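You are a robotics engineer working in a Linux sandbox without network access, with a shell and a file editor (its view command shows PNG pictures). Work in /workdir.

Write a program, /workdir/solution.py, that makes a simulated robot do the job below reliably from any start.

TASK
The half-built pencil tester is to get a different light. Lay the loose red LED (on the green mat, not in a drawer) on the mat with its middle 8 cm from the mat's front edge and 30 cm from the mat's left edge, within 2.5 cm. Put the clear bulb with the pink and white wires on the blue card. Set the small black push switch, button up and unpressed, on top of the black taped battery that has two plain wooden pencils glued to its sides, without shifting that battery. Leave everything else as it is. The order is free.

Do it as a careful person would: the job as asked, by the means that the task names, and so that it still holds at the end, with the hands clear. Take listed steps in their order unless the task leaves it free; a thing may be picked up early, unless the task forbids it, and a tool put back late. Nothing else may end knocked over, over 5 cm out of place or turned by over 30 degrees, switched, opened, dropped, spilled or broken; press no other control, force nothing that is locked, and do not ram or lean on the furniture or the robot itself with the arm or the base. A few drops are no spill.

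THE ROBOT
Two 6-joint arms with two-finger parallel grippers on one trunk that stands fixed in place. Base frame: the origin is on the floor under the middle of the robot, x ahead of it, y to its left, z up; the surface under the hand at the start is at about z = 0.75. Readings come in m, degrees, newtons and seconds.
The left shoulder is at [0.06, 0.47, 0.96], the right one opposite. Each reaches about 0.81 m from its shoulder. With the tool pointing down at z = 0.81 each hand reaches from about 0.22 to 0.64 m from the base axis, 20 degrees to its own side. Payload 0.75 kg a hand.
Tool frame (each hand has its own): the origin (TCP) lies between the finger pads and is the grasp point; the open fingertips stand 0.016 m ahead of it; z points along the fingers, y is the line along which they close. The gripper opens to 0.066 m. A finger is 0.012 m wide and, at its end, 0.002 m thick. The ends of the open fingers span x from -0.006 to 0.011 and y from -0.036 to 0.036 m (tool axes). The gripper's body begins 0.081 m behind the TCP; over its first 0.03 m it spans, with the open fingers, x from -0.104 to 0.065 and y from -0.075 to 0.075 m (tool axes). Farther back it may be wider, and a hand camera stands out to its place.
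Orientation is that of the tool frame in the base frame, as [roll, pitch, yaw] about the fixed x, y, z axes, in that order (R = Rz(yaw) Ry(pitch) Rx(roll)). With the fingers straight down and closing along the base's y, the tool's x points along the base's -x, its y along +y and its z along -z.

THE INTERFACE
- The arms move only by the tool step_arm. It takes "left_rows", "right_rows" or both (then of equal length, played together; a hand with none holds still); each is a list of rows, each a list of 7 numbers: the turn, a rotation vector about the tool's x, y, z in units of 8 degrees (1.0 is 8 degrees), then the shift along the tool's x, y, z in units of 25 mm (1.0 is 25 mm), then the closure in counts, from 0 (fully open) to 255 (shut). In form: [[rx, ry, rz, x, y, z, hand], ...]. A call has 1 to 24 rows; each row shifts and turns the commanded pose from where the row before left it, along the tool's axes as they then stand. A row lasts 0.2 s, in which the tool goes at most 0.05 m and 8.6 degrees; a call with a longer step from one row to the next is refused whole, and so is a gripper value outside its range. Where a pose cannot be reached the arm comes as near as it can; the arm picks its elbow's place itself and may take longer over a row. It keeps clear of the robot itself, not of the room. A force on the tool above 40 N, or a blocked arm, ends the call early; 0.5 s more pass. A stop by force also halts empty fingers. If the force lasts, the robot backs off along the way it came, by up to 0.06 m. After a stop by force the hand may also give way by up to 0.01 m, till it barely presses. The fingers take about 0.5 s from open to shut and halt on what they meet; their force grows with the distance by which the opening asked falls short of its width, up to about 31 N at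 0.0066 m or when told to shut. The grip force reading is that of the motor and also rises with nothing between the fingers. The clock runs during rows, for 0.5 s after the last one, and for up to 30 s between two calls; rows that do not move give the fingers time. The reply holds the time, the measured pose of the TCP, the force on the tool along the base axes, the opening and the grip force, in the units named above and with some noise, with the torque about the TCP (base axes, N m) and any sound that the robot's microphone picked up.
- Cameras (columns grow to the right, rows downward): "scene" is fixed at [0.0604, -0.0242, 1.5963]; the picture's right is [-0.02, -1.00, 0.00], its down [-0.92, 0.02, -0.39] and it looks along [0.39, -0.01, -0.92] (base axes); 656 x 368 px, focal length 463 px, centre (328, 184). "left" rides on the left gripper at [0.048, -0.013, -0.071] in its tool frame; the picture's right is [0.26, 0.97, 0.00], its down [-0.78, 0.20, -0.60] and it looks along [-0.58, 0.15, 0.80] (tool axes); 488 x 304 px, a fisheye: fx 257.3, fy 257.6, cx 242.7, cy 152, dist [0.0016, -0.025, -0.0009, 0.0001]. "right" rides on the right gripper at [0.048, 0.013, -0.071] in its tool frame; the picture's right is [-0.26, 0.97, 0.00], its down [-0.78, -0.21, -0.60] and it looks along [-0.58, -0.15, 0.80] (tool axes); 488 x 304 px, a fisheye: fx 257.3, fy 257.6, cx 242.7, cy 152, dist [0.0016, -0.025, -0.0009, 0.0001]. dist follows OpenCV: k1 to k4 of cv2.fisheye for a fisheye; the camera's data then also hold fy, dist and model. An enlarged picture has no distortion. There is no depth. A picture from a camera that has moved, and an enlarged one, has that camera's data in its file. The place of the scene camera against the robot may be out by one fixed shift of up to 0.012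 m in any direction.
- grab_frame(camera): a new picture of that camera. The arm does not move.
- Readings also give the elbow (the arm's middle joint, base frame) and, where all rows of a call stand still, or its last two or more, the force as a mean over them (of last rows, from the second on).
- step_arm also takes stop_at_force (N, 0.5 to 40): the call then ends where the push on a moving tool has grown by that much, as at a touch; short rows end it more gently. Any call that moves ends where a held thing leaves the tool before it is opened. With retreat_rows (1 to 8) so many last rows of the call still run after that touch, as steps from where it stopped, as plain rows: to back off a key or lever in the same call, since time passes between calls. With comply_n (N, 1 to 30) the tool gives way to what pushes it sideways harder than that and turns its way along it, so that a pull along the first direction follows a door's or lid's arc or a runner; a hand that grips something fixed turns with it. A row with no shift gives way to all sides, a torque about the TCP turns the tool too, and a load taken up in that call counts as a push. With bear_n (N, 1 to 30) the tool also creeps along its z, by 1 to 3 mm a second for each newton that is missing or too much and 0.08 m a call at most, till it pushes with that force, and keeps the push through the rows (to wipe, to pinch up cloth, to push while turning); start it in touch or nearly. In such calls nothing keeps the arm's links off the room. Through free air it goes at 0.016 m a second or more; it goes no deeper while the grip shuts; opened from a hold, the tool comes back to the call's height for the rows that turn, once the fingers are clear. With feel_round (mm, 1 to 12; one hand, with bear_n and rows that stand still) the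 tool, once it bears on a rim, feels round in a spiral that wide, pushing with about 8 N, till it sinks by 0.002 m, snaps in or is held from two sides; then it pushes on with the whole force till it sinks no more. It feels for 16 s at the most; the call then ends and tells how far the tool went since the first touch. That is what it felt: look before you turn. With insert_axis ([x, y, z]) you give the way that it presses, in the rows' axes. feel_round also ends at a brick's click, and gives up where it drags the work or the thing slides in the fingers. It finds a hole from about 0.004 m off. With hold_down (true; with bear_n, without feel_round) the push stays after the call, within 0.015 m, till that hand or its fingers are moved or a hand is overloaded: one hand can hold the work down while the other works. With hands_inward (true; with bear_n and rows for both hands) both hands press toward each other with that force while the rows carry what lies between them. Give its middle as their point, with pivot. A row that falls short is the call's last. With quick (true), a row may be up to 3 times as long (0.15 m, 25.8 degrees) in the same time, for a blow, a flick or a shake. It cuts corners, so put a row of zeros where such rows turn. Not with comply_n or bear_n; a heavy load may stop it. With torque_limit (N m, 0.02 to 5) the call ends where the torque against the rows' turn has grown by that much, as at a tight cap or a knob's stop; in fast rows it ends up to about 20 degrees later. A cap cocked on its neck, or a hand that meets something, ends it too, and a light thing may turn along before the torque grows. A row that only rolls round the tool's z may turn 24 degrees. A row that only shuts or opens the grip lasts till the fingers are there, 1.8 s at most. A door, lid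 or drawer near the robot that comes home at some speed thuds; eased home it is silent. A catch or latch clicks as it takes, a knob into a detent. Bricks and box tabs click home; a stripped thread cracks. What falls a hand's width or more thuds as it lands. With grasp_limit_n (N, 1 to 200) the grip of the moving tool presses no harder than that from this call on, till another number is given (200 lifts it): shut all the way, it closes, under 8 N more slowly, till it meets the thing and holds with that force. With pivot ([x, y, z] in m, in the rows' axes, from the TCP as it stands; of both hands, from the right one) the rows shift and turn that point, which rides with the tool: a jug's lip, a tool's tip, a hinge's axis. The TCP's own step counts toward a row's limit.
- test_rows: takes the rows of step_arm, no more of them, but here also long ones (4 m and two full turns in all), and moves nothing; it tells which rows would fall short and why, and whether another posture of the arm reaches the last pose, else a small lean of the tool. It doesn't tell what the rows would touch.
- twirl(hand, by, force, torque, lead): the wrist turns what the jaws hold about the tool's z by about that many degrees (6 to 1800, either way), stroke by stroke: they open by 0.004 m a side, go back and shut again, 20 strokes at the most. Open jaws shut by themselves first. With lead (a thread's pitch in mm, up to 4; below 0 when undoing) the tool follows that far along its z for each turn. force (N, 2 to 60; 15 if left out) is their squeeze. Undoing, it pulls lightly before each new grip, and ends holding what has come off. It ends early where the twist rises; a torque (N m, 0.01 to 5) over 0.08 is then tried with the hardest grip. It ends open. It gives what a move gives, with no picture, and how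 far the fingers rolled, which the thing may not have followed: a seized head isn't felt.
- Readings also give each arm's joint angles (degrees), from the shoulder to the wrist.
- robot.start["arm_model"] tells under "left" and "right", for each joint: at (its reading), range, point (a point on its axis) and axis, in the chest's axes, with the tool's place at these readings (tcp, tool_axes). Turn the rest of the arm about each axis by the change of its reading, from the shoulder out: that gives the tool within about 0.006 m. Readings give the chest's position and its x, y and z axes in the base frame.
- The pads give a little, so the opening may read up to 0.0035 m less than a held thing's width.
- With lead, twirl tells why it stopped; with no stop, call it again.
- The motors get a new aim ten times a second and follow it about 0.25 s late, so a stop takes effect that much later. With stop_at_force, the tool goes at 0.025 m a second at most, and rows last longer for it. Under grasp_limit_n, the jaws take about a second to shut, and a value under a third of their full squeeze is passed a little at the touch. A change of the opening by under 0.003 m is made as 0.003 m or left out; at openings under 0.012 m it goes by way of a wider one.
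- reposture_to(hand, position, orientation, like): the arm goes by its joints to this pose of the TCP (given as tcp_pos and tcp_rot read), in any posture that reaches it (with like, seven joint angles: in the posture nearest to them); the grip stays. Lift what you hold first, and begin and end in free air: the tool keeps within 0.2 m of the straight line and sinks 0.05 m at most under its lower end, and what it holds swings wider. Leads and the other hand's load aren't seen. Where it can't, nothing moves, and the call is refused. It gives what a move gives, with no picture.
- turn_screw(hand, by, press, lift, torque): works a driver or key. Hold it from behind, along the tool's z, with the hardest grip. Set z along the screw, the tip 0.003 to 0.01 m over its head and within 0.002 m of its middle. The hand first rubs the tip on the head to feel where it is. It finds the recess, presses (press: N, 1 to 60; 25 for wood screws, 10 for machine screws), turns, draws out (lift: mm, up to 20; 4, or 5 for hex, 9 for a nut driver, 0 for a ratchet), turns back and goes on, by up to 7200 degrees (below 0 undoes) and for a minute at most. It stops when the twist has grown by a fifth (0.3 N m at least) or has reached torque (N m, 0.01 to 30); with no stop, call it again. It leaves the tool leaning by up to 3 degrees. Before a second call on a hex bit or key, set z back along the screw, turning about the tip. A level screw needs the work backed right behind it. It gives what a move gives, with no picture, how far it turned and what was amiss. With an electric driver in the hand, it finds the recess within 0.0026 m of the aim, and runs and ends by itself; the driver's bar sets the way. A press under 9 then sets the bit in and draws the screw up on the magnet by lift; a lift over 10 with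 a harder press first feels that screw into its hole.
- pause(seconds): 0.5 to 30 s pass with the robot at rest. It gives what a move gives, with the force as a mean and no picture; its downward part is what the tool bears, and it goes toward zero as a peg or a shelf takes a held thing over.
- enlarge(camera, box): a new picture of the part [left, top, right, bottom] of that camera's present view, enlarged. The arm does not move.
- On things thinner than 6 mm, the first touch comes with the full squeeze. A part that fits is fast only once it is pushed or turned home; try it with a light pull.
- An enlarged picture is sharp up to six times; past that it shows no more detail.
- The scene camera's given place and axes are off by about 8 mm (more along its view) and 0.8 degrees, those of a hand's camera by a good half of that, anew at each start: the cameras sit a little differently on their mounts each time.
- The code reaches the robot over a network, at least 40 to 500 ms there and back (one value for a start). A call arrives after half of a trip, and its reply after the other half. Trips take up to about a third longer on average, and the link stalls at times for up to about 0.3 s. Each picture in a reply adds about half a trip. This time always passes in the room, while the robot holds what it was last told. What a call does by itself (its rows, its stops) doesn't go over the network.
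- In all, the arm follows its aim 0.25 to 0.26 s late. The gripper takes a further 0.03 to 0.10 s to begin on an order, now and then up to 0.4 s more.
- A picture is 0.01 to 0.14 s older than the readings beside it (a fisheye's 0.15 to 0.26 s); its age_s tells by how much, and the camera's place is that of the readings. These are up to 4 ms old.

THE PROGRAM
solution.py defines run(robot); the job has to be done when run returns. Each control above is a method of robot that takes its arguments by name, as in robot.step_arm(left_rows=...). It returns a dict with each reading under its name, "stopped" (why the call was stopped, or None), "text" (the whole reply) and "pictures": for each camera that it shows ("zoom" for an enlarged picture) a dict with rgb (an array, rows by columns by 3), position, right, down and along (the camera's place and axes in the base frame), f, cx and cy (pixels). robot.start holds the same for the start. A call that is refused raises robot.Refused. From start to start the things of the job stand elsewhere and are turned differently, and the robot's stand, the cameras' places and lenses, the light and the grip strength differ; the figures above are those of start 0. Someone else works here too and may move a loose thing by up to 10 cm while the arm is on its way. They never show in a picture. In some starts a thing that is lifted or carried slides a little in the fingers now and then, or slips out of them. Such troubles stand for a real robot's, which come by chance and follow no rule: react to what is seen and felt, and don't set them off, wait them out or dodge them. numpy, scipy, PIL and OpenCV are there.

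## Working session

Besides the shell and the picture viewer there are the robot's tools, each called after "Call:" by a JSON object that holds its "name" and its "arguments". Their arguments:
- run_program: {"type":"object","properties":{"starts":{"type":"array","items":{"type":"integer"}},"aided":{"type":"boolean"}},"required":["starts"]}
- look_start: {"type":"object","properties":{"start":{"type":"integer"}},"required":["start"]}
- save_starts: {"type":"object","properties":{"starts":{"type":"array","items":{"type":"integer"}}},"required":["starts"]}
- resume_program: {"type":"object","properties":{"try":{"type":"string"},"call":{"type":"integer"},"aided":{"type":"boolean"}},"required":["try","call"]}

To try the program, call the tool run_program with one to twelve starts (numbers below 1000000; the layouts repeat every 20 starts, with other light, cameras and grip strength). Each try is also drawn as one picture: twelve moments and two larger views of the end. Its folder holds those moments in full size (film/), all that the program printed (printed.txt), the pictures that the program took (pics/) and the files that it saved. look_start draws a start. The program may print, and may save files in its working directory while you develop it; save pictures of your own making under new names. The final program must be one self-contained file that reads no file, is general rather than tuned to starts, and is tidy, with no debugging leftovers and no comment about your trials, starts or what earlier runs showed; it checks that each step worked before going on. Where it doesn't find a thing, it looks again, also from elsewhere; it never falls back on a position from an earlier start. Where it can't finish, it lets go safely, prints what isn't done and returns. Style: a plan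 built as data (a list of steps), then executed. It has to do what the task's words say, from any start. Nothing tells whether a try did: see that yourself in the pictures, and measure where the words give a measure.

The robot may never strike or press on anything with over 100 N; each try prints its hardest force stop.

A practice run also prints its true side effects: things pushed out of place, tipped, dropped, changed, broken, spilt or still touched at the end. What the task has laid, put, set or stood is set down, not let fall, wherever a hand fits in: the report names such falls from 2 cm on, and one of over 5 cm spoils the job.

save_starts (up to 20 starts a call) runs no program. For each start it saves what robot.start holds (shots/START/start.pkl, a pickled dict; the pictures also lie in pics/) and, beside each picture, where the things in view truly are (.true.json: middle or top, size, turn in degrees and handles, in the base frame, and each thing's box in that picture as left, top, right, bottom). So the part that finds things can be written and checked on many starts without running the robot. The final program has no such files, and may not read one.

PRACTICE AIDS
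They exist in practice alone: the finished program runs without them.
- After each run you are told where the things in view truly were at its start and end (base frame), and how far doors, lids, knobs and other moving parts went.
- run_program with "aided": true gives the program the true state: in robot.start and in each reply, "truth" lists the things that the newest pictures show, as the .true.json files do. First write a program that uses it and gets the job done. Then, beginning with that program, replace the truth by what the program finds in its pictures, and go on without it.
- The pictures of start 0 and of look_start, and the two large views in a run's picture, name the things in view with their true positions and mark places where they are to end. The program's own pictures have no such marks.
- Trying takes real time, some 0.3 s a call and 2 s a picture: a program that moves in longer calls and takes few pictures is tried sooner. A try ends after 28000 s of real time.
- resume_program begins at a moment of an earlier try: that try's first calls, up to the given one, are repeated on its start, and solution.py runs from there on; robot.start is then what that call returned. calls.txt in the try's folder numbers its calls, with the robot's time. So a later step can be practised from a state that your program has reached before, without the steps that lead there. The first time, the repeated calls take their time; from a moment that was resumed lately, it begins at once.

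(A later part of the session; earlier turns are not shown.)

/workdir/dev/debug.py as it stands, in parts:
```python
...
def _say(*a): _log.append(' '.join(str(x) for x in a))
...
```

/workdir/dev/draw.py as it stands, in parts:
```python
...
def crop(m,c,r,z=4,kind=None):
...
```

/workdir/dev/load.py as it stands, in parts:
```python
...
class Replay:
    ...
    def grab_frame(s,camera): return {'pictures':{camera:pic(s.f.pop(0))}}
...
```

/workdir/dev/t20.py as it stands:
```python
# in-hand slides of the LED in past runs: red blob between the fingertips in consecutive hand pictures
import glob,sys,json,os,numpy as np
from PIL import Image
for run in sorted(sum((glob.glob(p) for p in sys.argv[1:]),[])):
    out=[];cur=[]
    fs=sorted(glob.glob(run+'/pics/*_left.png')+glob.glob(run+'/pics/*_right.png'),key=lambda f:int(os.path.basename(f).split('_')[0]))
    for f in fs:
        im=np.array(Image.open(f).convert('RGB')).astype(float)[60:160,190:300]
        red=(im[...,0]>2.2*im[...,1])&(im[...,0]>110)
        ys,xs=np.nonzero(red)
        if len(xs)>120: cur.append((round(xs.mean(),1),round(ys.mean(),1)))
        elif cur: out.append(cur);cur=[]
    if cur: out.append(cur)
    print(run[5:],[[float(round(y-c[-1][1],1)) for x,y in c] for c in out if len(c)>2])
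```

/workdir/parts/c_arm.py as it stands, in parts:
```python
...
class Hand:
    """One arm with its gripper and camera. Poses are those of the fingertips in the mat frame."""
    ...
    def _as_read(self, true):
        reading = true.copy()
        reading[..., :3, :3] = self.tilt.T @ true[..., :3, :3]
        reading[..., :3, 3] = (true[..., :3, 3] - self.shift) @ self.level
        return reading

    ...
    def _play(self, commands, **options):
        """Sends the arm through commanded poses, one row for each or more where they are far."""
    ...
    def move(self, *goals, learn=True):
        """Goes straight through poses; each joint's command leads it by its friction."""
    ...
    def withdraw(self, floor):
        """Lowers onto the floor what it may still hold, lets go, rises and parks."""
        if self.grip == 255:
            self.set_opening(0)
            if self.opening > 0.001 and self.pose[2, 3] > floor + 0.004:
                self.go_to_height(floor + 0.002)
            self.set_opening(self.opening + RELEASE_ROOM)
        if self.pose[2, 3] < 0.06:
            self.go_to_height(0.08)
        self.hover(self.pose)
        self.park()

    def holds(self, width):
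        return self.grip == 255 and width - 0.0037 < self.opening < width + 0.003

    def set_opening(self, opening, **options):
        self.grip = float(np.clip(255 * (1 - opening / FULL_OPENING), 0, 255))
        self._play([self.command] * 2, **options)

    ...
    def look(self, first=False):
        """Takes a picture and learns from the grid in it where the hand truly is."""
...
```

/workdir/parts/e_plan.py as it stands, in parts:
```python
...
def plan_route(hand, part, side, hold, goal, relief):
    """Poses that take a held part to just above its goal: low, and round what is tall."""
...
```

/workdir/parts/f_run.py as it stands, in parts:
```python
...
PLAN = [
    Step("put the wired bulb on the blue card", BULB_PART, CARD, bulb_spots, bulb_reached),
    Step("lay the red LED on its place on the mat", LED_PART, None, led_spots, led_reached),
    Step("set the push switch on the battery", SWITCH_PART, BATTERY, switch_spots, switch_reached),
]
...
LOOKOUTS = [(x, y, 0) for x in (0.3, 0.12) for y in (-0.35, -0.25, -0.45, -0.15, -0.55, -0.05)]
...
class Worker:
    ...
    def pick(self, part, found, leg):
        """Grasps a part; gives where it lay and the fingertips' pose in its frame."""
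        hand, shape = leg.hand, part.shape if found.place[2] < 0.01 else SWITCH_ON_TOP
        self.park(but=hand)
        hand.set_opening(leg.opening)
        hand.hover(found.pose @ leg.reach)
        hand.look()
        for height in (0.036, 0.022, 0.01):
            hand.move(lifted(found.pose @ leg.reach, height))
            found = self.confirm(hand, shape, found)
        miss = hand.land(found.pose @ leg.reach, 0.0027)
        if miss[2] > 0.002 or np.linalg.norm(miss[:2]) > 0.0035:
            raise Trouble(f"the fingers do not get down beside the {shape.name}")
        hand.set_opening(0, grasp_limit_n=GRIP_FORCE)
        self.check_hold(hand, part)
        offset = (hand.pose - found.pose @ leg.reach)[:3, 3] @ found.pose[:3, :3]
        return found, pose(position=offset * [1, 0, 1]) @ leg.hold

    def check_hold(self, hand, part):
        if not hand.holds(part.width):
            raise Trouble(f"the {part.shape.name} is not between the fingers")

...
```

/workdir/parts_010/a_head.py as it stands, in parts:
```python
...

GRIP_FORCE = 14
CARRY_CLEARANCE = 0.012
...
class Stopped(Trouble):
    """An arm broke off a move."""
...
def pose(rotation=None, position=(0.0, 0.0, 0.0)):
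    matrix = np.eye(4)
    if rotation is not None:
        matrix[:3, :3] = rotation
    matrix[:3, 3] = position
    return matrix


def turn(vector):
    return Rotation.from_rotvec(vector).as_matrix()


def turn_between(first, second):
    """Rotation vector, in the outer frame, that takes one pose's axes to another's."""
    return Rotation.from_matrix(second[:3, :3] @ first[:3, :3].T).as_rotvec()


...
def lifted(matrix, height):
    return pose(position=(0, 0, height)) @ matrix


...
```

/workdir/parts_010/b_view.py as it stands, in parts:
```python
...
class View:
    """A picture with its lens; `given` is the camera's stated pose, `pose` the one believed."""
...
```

View /workdir/v/a.png

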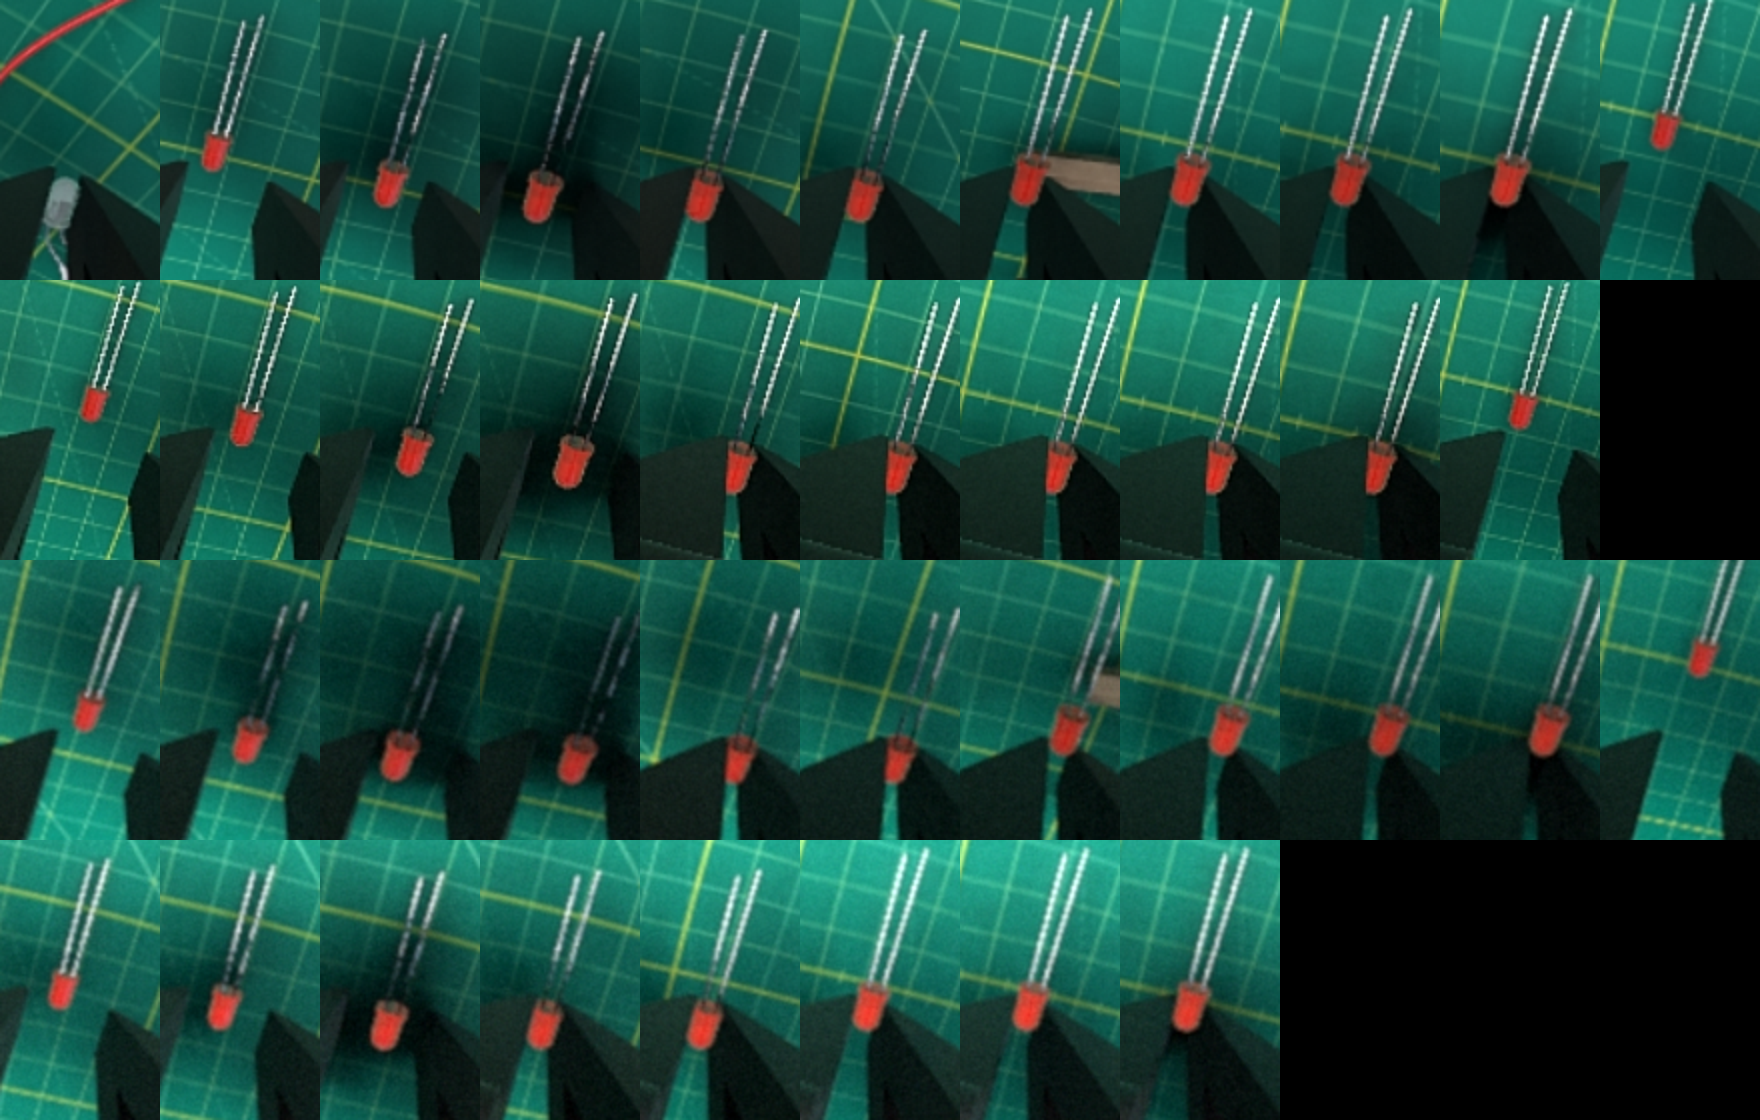

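```bash
cd /workdir; sed -i 's/^GRIP_FORCE = 14/GRIP_FORCE = 2/' parts/a_head.py; cat > dev/slip2.py <<'E'

# test: shuttle each part to and fro before carrying it, logging how it sits in the fingers
_names={'red LED':'led','wired bulb':'wired led','push switch':'push switch'}
_cur={}
def _gr(s):
    r=s.robot.grab_frame(camera=s.side);v=View(r['pictures'][s.side])
    if s.grip==255 and 'name' in _cur:
        t=[t for t in r.get('truth',[]) if t['name']==_cur['name']]
        if t: _say('    inhand',_cur['name'],(np.array(t[0]['centre'])-s.reading[:3,3])@s.reading[:3,:3]*1000,'tilt',t[0].get('tilt'),'op',s.opening)
        else: _say('    inhand not in view','op',s.opening)
    return v
Hand._grab=_gr
_c0=Worker.carry;_n={}
def _c1(s,hand,part,side,hold,goal,relief):
    _cur['name']=_names[part.shape.name]
    _n[part]=_n.get(part,0)+1
    if _n[part]==1:
        hand.move(lifted(hand.pose,CARRY_CLEARANCE))
        path=plan_route(hand,part,side,hold,goal,relief)[:10]
        for i in range(8):
            s.check_hold(hand,part);hand.look();hand.move(*(path[::-1] if i%2 else path))
        hand.move(lifted(hand.pose,0.006-hand.pose[2,3]))
    return _c0(s,hand,part,side,hold,goal,relief)
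Worker.carry=_c1
MOST_FAILURES=3;LOOKOUTS=LOOKOUTS[:1]
E
cat parts/*.py dev/debug.py dev/slip2.py > solution.py; python3 -c "import solution"
```

```text
(no output)
```

Call:
{"name": "run_program", "arguments": {"starts": [19,23,25], "aided": true}}

```text
start 19: the program ran to its end; ended at 270 s after 229 calls; force stops 0; side effects: none; picture: runs/021_start19/film.png
truly, at the start (base frame, m): push switch middle [0.484, -0.107, 0.756], turned -109.0 degrees; taped battery middle [0.427, 0.023, 0.762], turned -81.0 degrees; release card middle [0.32, -0.19, 0.753], turned -90.0 degrees; led middle [0.298, 0.078, 0.756], turned -90.0 degrees; craft mat top [0.374, -0.045, 0.753], turned -90.0 degrees; pencil middle [0.373, -0.29, 0.756], turned -2.0 degrees; pencil middle [0.378, -0.32, 0.756], turned 2.0 degrees; brass wool tin middle [0.42, -0.376, 0.766], turned -90.0 degrees; wire middle [0.419, 0.025, 0.772]; glued pencil middle [0.41, 0.038, 0.762], turned 9.0 degrees; glued pencil middle [0.414, 0.003, 0.762], turned 9.0 degrees; battery clip middle [0.453, 0.027, 0.762], turned -81.0 degrees; wire middle [0.467, 0.109, 0.756]; wire middle [0.452, -0.027, 0.754]; wire middle [0.453, -0.038, 0.755]; craft mat middle [0.449, -0.045, 0.751], turned -90.0 degrees
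truly, at the end (base frame, m): push switch middle [0.436, 0.02, 0.774], turned -161.0 degrees; taped battery middle [0.427, 0.023, 0.762], turned -81.0 degrees; release card middle [0.32, -0.19, 0.753], turned -90.0 degrees; led middle [0.305, -0.044, 0.756], turned -90.0 degrees; craft mat top [0.374, -0.045, 0.753], turned -90.0 degrees; soldering iron middle [0.414, -0.556, 0.784], turned -90.0 degrees; beech block middle [0.403, 0.561, 0.754], turned -103.0 degrees; soldering iron stand middle [0.415, -0.54, 0.773], turned -90.0 degrees; acrylic bar middle [0.437, 0.544, 0.752], turned -88.0 degrees; steel bar middle [0.471, 0.568, 0.752], turned -96.0 degrees; brass wool tin middle [0.42, -0.376, 0.766], turned -90.0 degrees; glass test dish middle [0.445, 0.67, 0.765], turned -90.0 degrees; pencil middle [0.378, -0.32, 0.756], turned 2.0 degrees; copper strip middle [0.505, 0.55, 0.751], turned -81.0 degrees; water beaker middle [0.44, 0.775, 0.796], turned -90.0 degrees; pencil middle [0.373, -0.29, 0.756], turned -2.0 degrees
truly, parts that move: push switch button slides from 0 (shut) to 2 (open) mm: -0 at the start, -0 to -0 on the way, -0 at the end

start 23: the program ran to its end; ended at 328 s after 285 calls; force stops 0; side effects: none; picture: runs/021_start23/film.png
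truly, at the start (base frame, m): push switch middle [0.534, -0.058, 0.756], turned -109.0 degrees; taped battery middle [0.477, 0.073, 0.762], turned -81.0 degrees; release card middle [0.37, -0.14, 0.753], turned -90.0 degrees; led middle [0.404, 0.222, 0.756], turned -90.0 degrees; craft mat top [0.424, 0.005, 0.753], turned -90.0 degrees; pencil middle [0.423, -0.24, 0.756], turned -2.0 degrees; wire middle [0.505, -0.102, 0.755]; wire middle [0.501, -0.092, 0.754]; wire middle [0.469, 0.075, 0.772]; glued pencil middle [0.46, 0.087, 0.762], turned 9.0 degrees; pencil middle [0.428, -0.27, 0.756], turned 2.0 degrees; glued pencil middle [0.464, 0.053, 0.762], turned 9.0 degrees; wire middle [0.517, 0.159, 0.756]; battery clip middle [0.503, 0.077, 0.762], turned -81.0 degrees; craft mat middle [0.499, 0.005, 0.751], turned -90.0 degrees; brass wool tin middle [0.47, -0.326, 0.766], turned -90.0 degrees
truly, at the end (base frame, m): push switch middle [0.486, 0.071, 0.774], turned 18.0 degrees; taped battery middle [0.477, 0.073, 0.762], turned -81.0 degrees; release card middle [0.371, -0.14, 0.753], turned -90.0 degrees; craft mat top [0.424, 0.005, 0.753], turned -90.0 degrees; soldering iron middle [0.464, -0.507, 0.784], turned -90.0 degrees; beech block middle [0.453, 0.611, 0.754], turned -103.0 degrees; soldering iron stand middle [0.465, -0.49, 0.773], turned -90.0 degrees; acrylic bar middle [0.487, 0.594, 0.752], turned -88.0 degrees; steel bar middle [0.521, 0.618, 0.752], turned -96.0 degrees; glass test dish middle [0.495, 0.72, 0.765], turned -90.0 degrees; tester button middle [0.489, 0.376, 0.777], slid to -0.0 (shut 0.0, open 0.002); brass wool tin middle [0.47, -0.326, 0.766], turned -90.0 degrees; finished pencil tester middle [0.491, 0.381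, 0.762], turned -15.0 degrees; pencil middle [0.428, -0.27, 0.756], turned 2.0 degrees; water beaker middle [0.49, 0.825, 0.796], turned -90.0 degrees; pencil middle [0.423, -0.24, 0.756], turned -2.0 degrees
truly, parts that move: shavings drawer slides from 0 (shut) to 48 (open) mm: -0 at the start, -0 to -0 on the way, -0 at the end; push switch button slides from 0 (shut) to 2 (open) mm: -0 at the start, -0 to -0 on the way, -0 at the end; tester button slides from 0 (shut) to 2 (open) mm: -0 at the start, -0 to -0 on the way, -0 at the end; glue gun trigger slides from 0 (shut) to 10 (open) mm: -0 at the start, -0 to -0 on the way, -0 at the end
Trying to set the push switch on the battery: the push switch is no longer where it was.

start 25: the program ran to its end; ended at 314 s after 215 calls; force stops 0; side effects: none; picture: runs/021_start25/film.png
truly, at the start (base frame, m): push switch middle [0.51, 0.031, 0.756], turned 64.0 degrees; taped battery middle [0.477, 0.173, 0.762], turned -81.0 degrees; release card middle [0.37, -0.04, 0.753], turned -90.0 degrees; led middle [0.41, 0.36, 0.756], turned -90.0 degrees; craft mat top [0.424, 0.105, 0.753], turned -90.0 degrees; glued pencil middle [0.46, 0.187, 0.762], turned 9.0 degrees; wire middle [0.469, 0.175, 0.772]; wire middle [0.517, 0.259, 0.756]; glued pencil middle [0.464, 0.153, 0.762], turned 9.0 degrees; battery clip middle [0.503, 0.177, 0.762], turned -81.0 degrees; pencil middle [0.423, -0.14, 0.756], turned -2.0 degrees; pencil middle [0.428, -0.17, 0.756], turned 2.0 degrees; tester button middle [0.489, 0.476, 0.777], slid to -0.0 (shut 0.0, open 0.002); push switch button middle [0.51, 0.031, 0.762], slid to -0.0 (shut 0.0, open 0.002); finished pencil tester middle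 [0.491, 0.481, 0.762], turned -15.0 degrees; craft mat middle [0.499, 0.105, 0.751], turned -90.0 degrees
truly, at the end (base frame, m): push switch middle [0.488, 0.172, 0.774], turned -161.0 degrees; taped battery middle [0.477, 0.173, 0.762], turned -81.0 degrees; release card middle [0.37, -0.04, 0.753], turned -90.0 degrees; craft mat top [0.424, 0.105, 0.753], turned -90.0 degrees; soldering iron middle [0.464, -0.407, 0.784], turned -90.0 degrees; finished pencil tester middle [0.491, 0.481, 0.762], turned -15.0 degrees; soldering iron stand middle [0.465, -0.39, 0.773], turned -90.0 degrees; beech block middle [0.453, 0.711, 0.754], turned -103.0 degrees; acrylic bar middle [0.487, 0.694, 0.752], turned -88.0 degrees; pliers middle [0.457, -0.801, 0.758], turned -90.0 degrees; glass test dish middle [0.495, 0.82, 0.765], turned -90.0 degrees; brass wool tin middle [0.47, -0.226, 0.766], turned -90.0 degrees; solder reel middle [0.621, -0.509, 0.762], turned -70.0 degrees; electric pencil sharpener middle [0.645, 0.6, 0.798], turned -90.0 degrees; soldering iron cord middle [0.624, -0.619, 0.76]; pencil middle [0.428, -0.17, 0.756], turned 2.0 degrees
truly, parts that move: tester button slides from 0 (shut) to 2 (open) mm: -0 at the start, -0 to -0 on the way, -0 at the end; push switch button slides from 0 (shut) to 2 (open) mm: -0 at the start, -0 to -0 on the way, -0 at the end; shavings drawer slides from 0 (shut) to 48 (open) mm: -0 at the start, -0 to -0 on the way, -0 at the end
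```

```bash
cd /workdir; python3 - <<'E'
import re
for s in (19,23,25):
    print('==',s);prev=None;n=0
    for l in open(f'runs/021_start{s}/log.txt'):
        if l.startswith('PLAN') or l.startswith('LAND') or l.startswith('open 0 ') or l.startswith('!!'): print(l.rstrip()[:110]);prev=None
        if 'inhand' in l:
            m=re.search(r'\[(.*)\] tilt (\S+) op (\S+)',l)
            if not m: print(l.rstrip());continue
            v=[round(float(x)) for x in m[1].split()]
            print(f'  {v[0]},{v[1]},{v[2]}/{m[2]}/{float(m[3])*1000:.1f}',end='')
E
```

```text
== 19
PLAN wired bulb right lean -16 skew 0 open 16 spot [-24.    0.    0.8] 140 blue card
LAND [ 0.  -0.2  0.2]
open 0 -> 0.0049
  -8,5,6/3/4.9  -8,7,5/2/4.9  -8,5,7/2/4.9  -9,7,5/2/4.9  -9,6,7/2/4.9  -8,7,5/2/4.9  -9,5,7/2/4.9  -8,6,6/2/4.9  -8,6,7/2/4.9  -8,7,6/2/4.9  -8,8,3/1/4.9  -8,11,1/1/4.9  -8,11,1/1/4.9  -8,11,1/2/4.9  -8,11,1/2/4.9LAND [ 0.4  1.1 -0.2]
PLAN red LED right lean -8 skew 0 open 16 spot [  80.  -313.7    0. ] -90 None
LAND [-0.4  0.8  0.1]
open 0 -> 0.0057
  -17,6,2/2/4.9  -16,6,3/2/4.9  -17,6,3/2/4.9  -16,6,3/2/4.9  -16,6,3/2/4.9  -16,6,3/2/4.9  -17,7,3/2/4.9  -16,6,2/1/4.9  -17,6,3/3/4.9  -17,5,3/2/4.9  -16,5,2/2/4.9  -16,6,2/2/4.9  -16,6,2/2/4.9LAND [1.4 1.4 0.6]
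PLAN push switch right lean -23 skew 0 open 24 spot [ 9.5 -3.8 18. ] 10 battery
LAND [-0.3 -0.1  0. ]
open 0 -> 0.0125
  0,7,2/1/12.5  0,10,-1/1/12.5  0,6,2/1/12.5  0,9,0/1/12.5  1,7,3/2/12.5  1,9,3/2/12.5  1,6,4/2/12.5  1,9,2/2/12.5  2,6,5/0/12.5  2,9,4/1/12.5  2,11,2/1/12.5  5,11,-1/0/12.5  5,11,-1/0/12.5  5,11,-2/0/12.5  5,12,-1/0/12.5LAND [-0.2 -0.2  0.5]
== 23
PLAN wired bulb right lean -16 skew 0 open 16 spot [-24.    0.    0.8] 140 blue card
LAND [-1.1 -0.3  0.5]
open 0 -> 0.0042
  -4,4,4/0/4.9  -5,4,4/1/4.9  -5,4,4/1/4.9  -5,4,4/1/4.9  -5,4,4/0/4.9  -5,5,4/2/4.9  -4,4,4/0/4.9  -6,4,4/1/4.9  -5,4,4/2/4.9  -6,5,3/1/4.9  -5,5,4/1/4.9  -6,4,4/2/4.9  -6,4,4/2/4.9  -6,3,3/2/4.9  -6,4,3/1/4.9LAND [-0.6 -0.3 -0. ]
PLAN red LED left lean -8 skew 0 open 16 spot [  80.  -313.7    0. ] -90 None
LAND [ 0.4 -0.1  1.1]
open 0 -> 0.0049
  13,0,-2/2/4.9  11,-1,-2/1/4.9  13,-1,-3/2/4.9  11,-1,-3/2/4.9  13,-1,-2/2/4.9  11,-1,-3/2/4.9  12,-1,-3/2/4.9  11,-1,-3/1/4.9  13,-1,-3/2/4.9  12,-1,-3/1/4.9  10,-1,-3/2/4.9  12,-1,-4/2/4.9  12,-2,-3/2/4.9  12,-1,-3/2/4.9LAND [-0.4  1.4  0.8]
PLAN push switch right lean -23 skew 0 open 24 spot [ 120. -300.    0.] 75 None
LAND [-2.  -1.1 -1.8]
open 0 -> 0.0129
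  2,3,2/6/12.9  2,3,1/3/12.9  1,2,2/3/12.9  2,2,3/3/12.9  2,2,2/3/12.9  2,2,2/3/12.9  2,2,2/3/12.9  1,2,2/3/12.9  2,2,3/4/12.9  2,2,2/2/12.9  2,2,2/2/12.9  2,2,2/2/12.9  2,2,2/2/12.9  2,3,2/2/12.9LAND [-0.   1.2 -1.5]
PLAN push switch left lean -16 skew 0 open 24 spot [ 9.5 -3.8 18. ] 180 battery
!! advance Trouble('the push switch is no longer where it was')
PLAN push switch left lean -30 skew 0 open 24 spot [ 9.5 -3.8 18. ] -170 battery
LAND [ 0.   2.4 -0.5]
open 0 -> 0.0125
  -2,-1,3/1/12.5  -4,-4,1/1/12.5  -1,-8,-2/1/12.5  2,-6,-5/1/12.5  2,-6,-5/1/12.5  2,-7,-5/0/12.5  2,-7,-5/0/12.5LAND [-1.   0.3 -3.4]
== 25
PLAN wired bulb left lean -8 skew 0 open 16 spot [24.   0.   0.8] -40 blue card
LAND [ 0.2 -0.2  0.1]
open 0 -> 0.0048
  -4,4,-1/1/4.8  -3,3,-1/2/4.8  -4,3,-1/1/4.8  -2,3,-1/1/4.8  -4,3,-2/1/4.8  -4,3,-1/2/4.8  -6,4,-1/1/4.8  -5,4,-1/2/4.8  -6,4,-1/1/4.8  -5,3,0/2/4.8  -3,3,0/2/4.8  -3,2,0/2/4.8  -2,1,1/2/4.8  -2,1,1/2/4.8  -2,0,1/1/4.8  -1,1,0/1/4.8LAND [ 0.6 -0.7  0.9]
PLAN red LED left lean 0 skew 0 open 16 spot [  80.  -313.7    0. ] -90 None
LAND [-0.6  1.2  0.5]
open 0 -> 0.0048
  16,0,-2/2/4.8  18,0,-2/2/4.8  15,0,-2/1/4.8  18,0,-2/2/4.8  16,-1,-3/2/4.8  17,0,-2/2/4.8  16,0,-2/1/4.8  18,0,-2/2/4.8  15,-1,-3/2/4.8  18,0,-2/2/4.8  18,1,-2/2/4.8  19,2,-1/2/4.8  19,1,-1/2/4.8  19,2,-1/2/4.8LAND [ 0.3 -1.3  0.1]
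PLAN push switch left lean -23 skew 24 open 29 spot [ 9.5 -3.8 18. ] -170 battery
LAND [ 0.  -0.7 -0.1]
open 0 -> 0.0126
  6,1,0/5/12.6  6,3,1/4/12.6  7,1,0/4/12.6  7,3,3/6/12.6  8,1,2/6/12.6  7,3,3/6/12.6  7,1,2/7/12.6  7,2,4/8/12.6  8,1,3/6/12.6  7,3,4/5/12.6  3,6,4/6/12.6  0,5,5/7/12.6  0,5,5/7/12.6  0,5,5/8/12.6  0,5,5/7/12.6LAND [-0.   1.  -0.2]
```

```bash
cd /workdir; python3 dev/t20.py 'runs/021*'; cat > dev/t22.py <<'E'
# hand pictures while the switch is held
import glob,sys,os,numpy as np
from PIL import Image
rows=[]
for run,a,b in [x.split(':') for x in sys.argv[1:]]:
    fs=sorted(glob.glob(run+'/pics/*_left.png')+glob.glob(run+'/pics/*_right.png'),key=lambda f:int(os.path.basename(f).split('_')[0]))
    fs=fs[int(a):int(b)]
    rows.append([Image.open(f).convert('RGB').crop((200,55,290,165)).resize((135,165),Image.BICUBIC) for f in fs])
W=Image.new('RGB',(135*14,165*len(rows)))
for j,r in enumerate(rows):
    for i,x in enumerate(r): W.paste(x,(135*i,165*j))
W.save('v/a.png')
E
python3 dev/t22.py runs/021_start19:-16:-2 runs/021_start25:-17:-3 runs/021_start23:-14:-1 runs/021_start19:11:25 runs/021_start23:11:25 runs/021_start25:11:25; awk '/PLAN push switch left lean -30/{f=1} f' runs/021_start23/log.txt | grep -v inhand | cut -c1-120
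```

```text
021_start19 [[8.8, 28.5, 36.6, 52.9, 52.1, 52.0, 52.0, 52.0, 52.0, 51.9, 52.0, 51.9, 51.8, 52.0, 51.8, 51.8, 51.9, 0.0]]
021_start23 [[2.9, 2.8, 2.9, 2.9, 2.8, 2.8, 2.8, 3.1, 2.7, 2.8, 2.9, 2.8, -0.5, 0.0, 0.0]]
021_start25 [[-22.4, -9.8, -0.2, 0.0, 0.0, 0.0, -0.1, 0.1, 0.0, 0.2, -0.1, -0.1, -0.1, -0.1, 0.0, 0.0, 0.0]]
PLAN push switch left lean -30 skew 0 open 24 spot [ 9.5 -3.8 18. ] -170 battery
open 0.0235 -> 0.0239
  look [2.3 4.9 0.2] [0.5 0.4 1. ]
293s move l 1 to [ 151.2 -347.    40.2] 75 miss [-0.6  1.2 -2.8] 0.8deg op 23.9
  look [-3.2 -4.6 -1.4] [-0.1 -0.  -0.9]
  track 14 push switch [ 152.2 -344.     0. ] 75 sc 0.74 d [0.2 0.  0. ] 0
294s move l 1 to [ 151.3 -347.    26.2] 75 miss [ 1.1 -0.5  1. ] 0.9deg op 23.9
  track 15 push switch [ 152.3 -343.8    0. ] 75 sc 0.70 d [0.2 0.2 0. ] 0
297s move l 1 to [ 151.5 -346.9   14.2] 75 miss [-1.4  1.9 -1.1] 0.3deg op 23.9
  track 16 push switch [ 152.5 -344.     0. ] 78 sc 0.59 d [ 0.2 -0.2  0. ] 3
298s move l 1 to [ 151.8 -347.1    4.2] 78 miss [ 0.6  2.2 -0.9] 0.4deg op 23.9
LAND [ 0.   2.4 -0.5]
open 0 -> 0.0125
302s move l 1 to [ 150.9 -344.4   14.6] 78 miss [-1.4  2.3 -1.3] 0.8deg op 12.5
306s move l 12 to [ 200.  -342.7   17.6] 117 miss [-1.1 -0.5 -1.3] 0.1deg op 12.5
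  look [-0.4 -1.9  2.9] [-1.  -0.4 -0.4]
310s move l 12 to [ 230.7 -296.    17.6] 160 miss [ 0.5  0.3 -0.8] 0.3deg op 12.5
  look [-0.5 -2.5  2.1] [-0.4 -0.5 -0.5]
314s move l 11 to [ 213.4 -234.7   32.6] -161 miss [-0.4 -1.4  1.3] 0.2deg op 12.5
  look [ 1.6 -0.2 -0. ] [ 0.2 -0.8 -0.3]
  track 17 battery [ 204.6 -231.6    0. ] 9 sc 0.81 d [1.8 1.  0. ] 0
316s move l 1 to [ 213.4 -234.7   32.4] -161 miss [-1.4  0.5 -1. ] 0.4deg op 12.5
318s move l 1 to [ 213.4 -234.7   24.4] -161 miss [-1.2  0.5 -3.5] 0.4deg op 12.5
LAND [-1.   0.3 -3.4]
open 0.0195 -> 0.0194
322s move l 1 to [ 212.3 -234.4   50.9] -161 miss [-1.5  1.4 -3.2] 0.1deg op 19.4
  track 18 push switch [ 211.8 -234.4   18. ] -162 sc 0.70 d [-1.   0.5  0. ] -1
324s move l 1 to [ 210.9 -232.5   80. ] -161 miss [-1.1  1.  -0.4] 0.1deg op 19.4
survey 5
  find wired bulb [  97. -469.    0.] -130 sc 0.71 1
  find blue card [  96.4 -445.3    0. ] 90 sc 0.96 1
  find red LED [  79.7 -310.9    0. ] -91 sc 0.83 1
  find push switch none
  find battery [ 202.8 -232.6    0. ] 9 sc 0.96 1
  find push switch [ 212.1 -234.1   18. ] 18 sc 0.78 1
end 327.3
```

View /workdir/v/a.png

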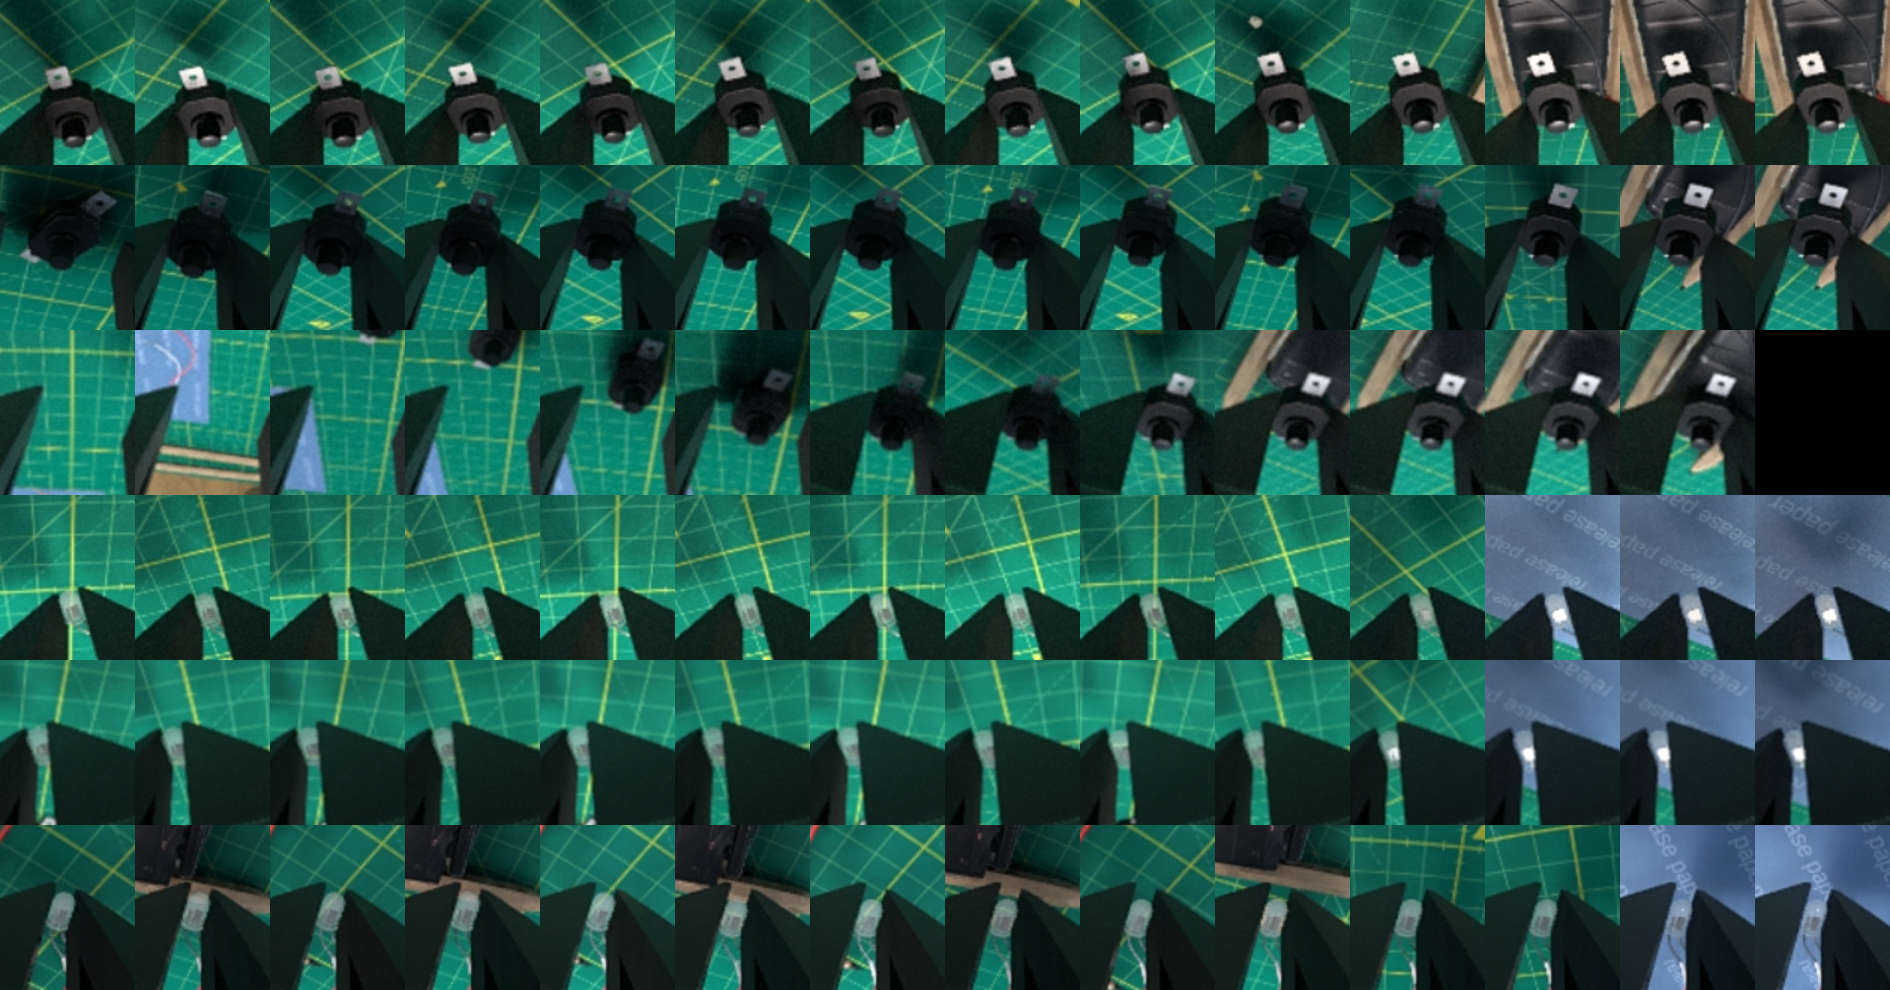

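```bash
cd /workdir; python3 - <<'E'
def sub(f,a,b):
    s=open(f).read(); assert s.count(a)==1,(f,a,s.count(a)); open(f,'w').write(s.replace(a,b))
sub('parts/c_arm.py','''    def holds(self, width):''','''    def grasp(self):
        """Shuts gently and waits for the fingers to come to rest."""
        for _ in range(4):
            before = self.opening
            self.set_opening(0, grasp_limit_n=GRIP_FORCE)
            if abs(self.opening - before) < 0.0003:
                return

    def holds(self, width):''')
sub('parts/c_arm.py','''            self.set_opening(0)
            if self.opening > 0.001 and''','''            self.grasp()
            if self.opening > 0.001 and''')
sub('parts/f_run.py','hand.set_opening(0, grasp_limit_n=GRIP_FORCE)','hand.grasp()')
sub('parts/a_head.py','GRIP_FORCE = 2\n','GRIP_FORCE = 2                          # light, as a hard squeeze can shoot a round part away\n')
E
cat > dev/side.py <<'E'

# test: roll the LED and drop it so that it lies on its side
_c0=Worker.carry;_n=[]
def _c1(s,hand,part,side,hold,goal,relief):
    if part is LED_PART and not _n:
        _n.append(1)
        hand.move(lifted(hand.pose,0.045))
        p=hand.pose;q=p@pose(turn([np.radians(58)*(1 if p[0,1]<0 else -1),0,0]))
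        hand._play([hand._as_read(p@pose(turn(turn_between(pose(),np.linalg.inv(p)@q)*t))) for t in np.linspace(0.1,1,10)])
        hand._play([lifted(hand.command,-0.004)]*2)
        _say('rolled',hand.pose[:3,3]*1000)
        hand.set_opening(0.03)
        hand._play([lifted(hand.command,0.06)]*2)
        hand._play([hand._as_read(lifted(p,0.06))]*2)
        raise Stopped('test')
    return _c0(s,hand,part,side,hold,goal,relief)
Worker.carry=_c1
MOST_FAILURES=2;LOOKOUTS=LOOKOUTS[9:10];PLAN=PLAN[1:2]
_sv0=Worker.survey;_all=[]
def _sv1(s):
    _sv0(s);_all.append([{k:x for k,x in v.__dict__.items() if k!='clear'} for v in s.charts[0].views]);_pk.dump(_all,open('all.pkl','wb'))
Worker.survey=_sv1
E
cat parts/*.py dev/debug.py dev/side.py > solution.py; python3 -c "import solution"
```

```text
(no output)
```

Call:
{"name": "run_program", "arguments": {"starts": [19], "aided": true}}

```text
start 19: the program ran to its end; ended at 92 s after 103 calls; force stops 0; side effects: none; picture: runs/022_start19/film.png
truly, at the start (base frame, m): push switch middle [0.484, -0.107, 0.756], turned -109.0 degrees; taped battery middle [0.427, 0.023, 0.762], turned -81.0 degrees; release card middle [0.32, -0.19, 0.753], turned -90.0 degrees; led middle [0.298, 0.078, 0.756], turned -90.0 degrees; craft mat top [0.374, -0.045, 0.753], turned -90.0 degrees; pencil middle [0.373, -0.29, 0.756], turned -2.0 degrees; pencil middle [0.378, -0.32, 0.756], turned 2.0 degrees; brass wool tin middle [0.42, -0.376, 0.766], turned -90.0 degrees; wire middle [0.419, 0.025, 0.772]; glued pencil middle [0.41, 0.038, 0.762], turned 9.0 degrees; glued pencil middle [0.414, 0.003, 0.762], turned 9.0 degrees; battery clip middle [0.453, 0.027, 0.762], turned -81.0 degrees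; wire middle [0.467, 0.109, 0.756]; wire middle [0.452, -0.027, 0.754]; wire middle [0.453, -0.038, 0.755]; craft mat middle [0.449, -0.045, 0.751], turned -90.0 degrees
truly, at the end (base frame, m): push switch middle [0.484, -0.107, 0.756], turned -109.0 degrees; taped battery middle [0.427, 0.023, 0.762], turned -81.0 degrees; release card middle [0.32, -0.19, 0.753], turned -90.0 degrees; led middle [0.298, 0.078, 0.756], turned -90.0 degrees; craft mat top [0.374, -0.045, 0.753], turned -90.0 degrees; soldering iron middle [0.414, -0.556, 0.784], turned -90.0 degrees; beech block middle [0.403, 0.561, 0.754], turned -103.0 degrees; soldering iron stand middle [0.415, -0.54, 0.773], turned -90.0 degrees; acrylic bar middle [0.437, 0.544, 0.752], turned -88.0 degrees; steel bar middle [0.471, 0.568, 0.752], turned -96.0 degrees; brass wool tin middle [0.42, -0.376, 0.766], turned -90.0 degrees; pencil middle [0.378, -0.32, 0.756], turned 2.0 degrees; copper strip middle [0.505, 0.55, 0.751], turned -81.0 degrees; pencil middle [0.373, -0.29, 0.756], turned -2.0 degrees; finished pencil tester middle [0.441, 0.331, 0.762], turned -15.0 degrees; electric pencil sharpener middle [0.595, 0.45, 0.798], turned -90.0 degrees
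Trying to lay the red LED on its place on the mat: the red LED is not between the fingers.
Trying to lay the red LED on its place on the mat: the red LED is not between the fingers.
Not done: lay the red LED on its place on the mat.
```

```bash
cd /workdir; ls; ls runs | tail -5; cat runs/022_start19/log.txt | tail -80; wc -l parts/*.py
```

```text
dev
parts
parts_007
parts_010
pics
runs
shots
solution.py
start0
v
020_start19
021_start19
021_start23
021_start25
022_start19
open 0.044 -> 0.0439
mount [ 45.2 -13.6 -91.7]
  look [  6.8 -18.2   2.5] [-0.3  1.7  3. ]
open 0.044 -> 0.0439
mount [ 50.   10.9 -83.6]
  look [  9.8 -17.1  -0.7] [-1.  -3.1  6.4]
survey 0
  find red LED [  74.6 -190.     0. ] -89 sc 0.81 1
  find blue card [  96.4 -445.3    0. ] 90 sc 0.97 1
  find battery [ 202.8 -232.2    0. ] 9 sc 0.95 1
PLAN red LED right lean -8 skew 0 open 16 spot [  80.  -313.7    0. ] -90 None
open 0.0162 -> 0.0161
  look [-4.4  0.9 -0.8] [ 0.4 -1.2 -1.6]
36s move r 1 to [  74.6 -189.5   36.7] -89 miss [0.2 1.1 0.3] 0.2deg op 16.1
  look [-1.8  0.2 -1.1] [0.1 0.  0.7]
  track 0 red LED [  74.3 -189.5    0. ] -90 sc 0.74 d [-0.3  0.5  0. ] -1
38s move r 1 to [  74.3 -189.1   22.7] -90 miss [ 0.7 -0.4 -0.7] 0.2deg op 16.1
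  track 1 red LED [  74.3 -189.5    0. ] -90 sc 0.73 d [0. 0. 0.] 0
40s move r 1 to [  74.3 -189.1   10.7] -90 miss [ 0.1 -0.1  0. ] 0.3deg op 16.1
  track 2 red LED [  74.3 -189.7    0. ] -90 sc 0.72 d [ 0.  -0.2  0. ] 0
42s move r 1 to [  74.3 -189.2    0.7] -90 miss [-0.2 -0.6  0. ] 0.2deg op 16.1
LAND [-0.3 -0.4 -0. ]
open 0 -> 0.0109
open 0 -> 0.0109
open 0 -> 0.0109
open 0.0179 -> 0.0177
54s move r 1 to [  73.1 -189.2   80. ] -91 miss [ 0.  -0.5 -0.2] 0.4deg op 17.7
!! advance Trouble('the red LED is not between the fingers')
survey 1
  find red LED [  74.6 -190.3    0. ] -89 sc 0.80 1
  find blue card [  96.4 -445.3    0. ] 90 sc 0.97 1
  find battery [ 202.4 -232.6    0. ] 9 sc 0.95 1
PLAN red LED left lean -8 skew 0 open 16 spot [  83.5 -313.2    0. ] -75 None
open 0.0162 -> 0.0161
  look [ 2.2  1.9 -0.4] [-0.1  0.9  0.1]
68s move l 1 to [  74.6 -190.8   36.7] 91 miss [ 0.1  1.6 -0.2] 0.3deg op 16.1
  look [-0.2 -1.6 -0.2] [ 0.1 -0.1  0.1]
  track 3 red LED [  74.6 -190.5    0. ] -90 sc 0.80 d [ 0.  -0.2  0. ] -1
70s move l 1 to [  74.6 -191.    22.7] 90 miss [-0.   1.2 -0.8] 0.4deg op 16.1
  track 4 red LED [  74.6 -190.     0. ] -90 sc 0.78 d [0.  0.5 0. ] 0
72s move l 1 to [  74.6 -190.5   10.7] 90 miss [ 0.2 -0.4 -0.1] 0.3deg op 16.1
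  track 5 red LED [  74.6 -190.2    0. ] -90 sc 0.76 d [ 0.  -0.2  0. ] 0
74s move l 1 to [  74.6 -190.7    0.7] 90 miss [ 0.2 -0.8  0.4] 0.3deg op 16.4
LAND [ 0.3 -0.8  0.3]
open 0 -> 0.0133
open 0 -> 0.013
open 0 -> 0.013
open 0.02 -> 0.0198
86s move l 1 to [  74.3 -190.8   80. ] 90 miss [-1.1 -0.4 -0.8] 0.3deg op 20.0
!! advance Trouble('the red LED is not between the fingers')
survey 2
  find red LED [  74.6 -189.9    0. ] -89 sc 0.80 1
end 89.8
   94 parts/a_head.py
  178 parts/b_view.py
  369 parts/c_arm.py
  238 parts/d_map.py
  170 parts/e_plan.py
  275 parts/f_run.py
 1324 total
```

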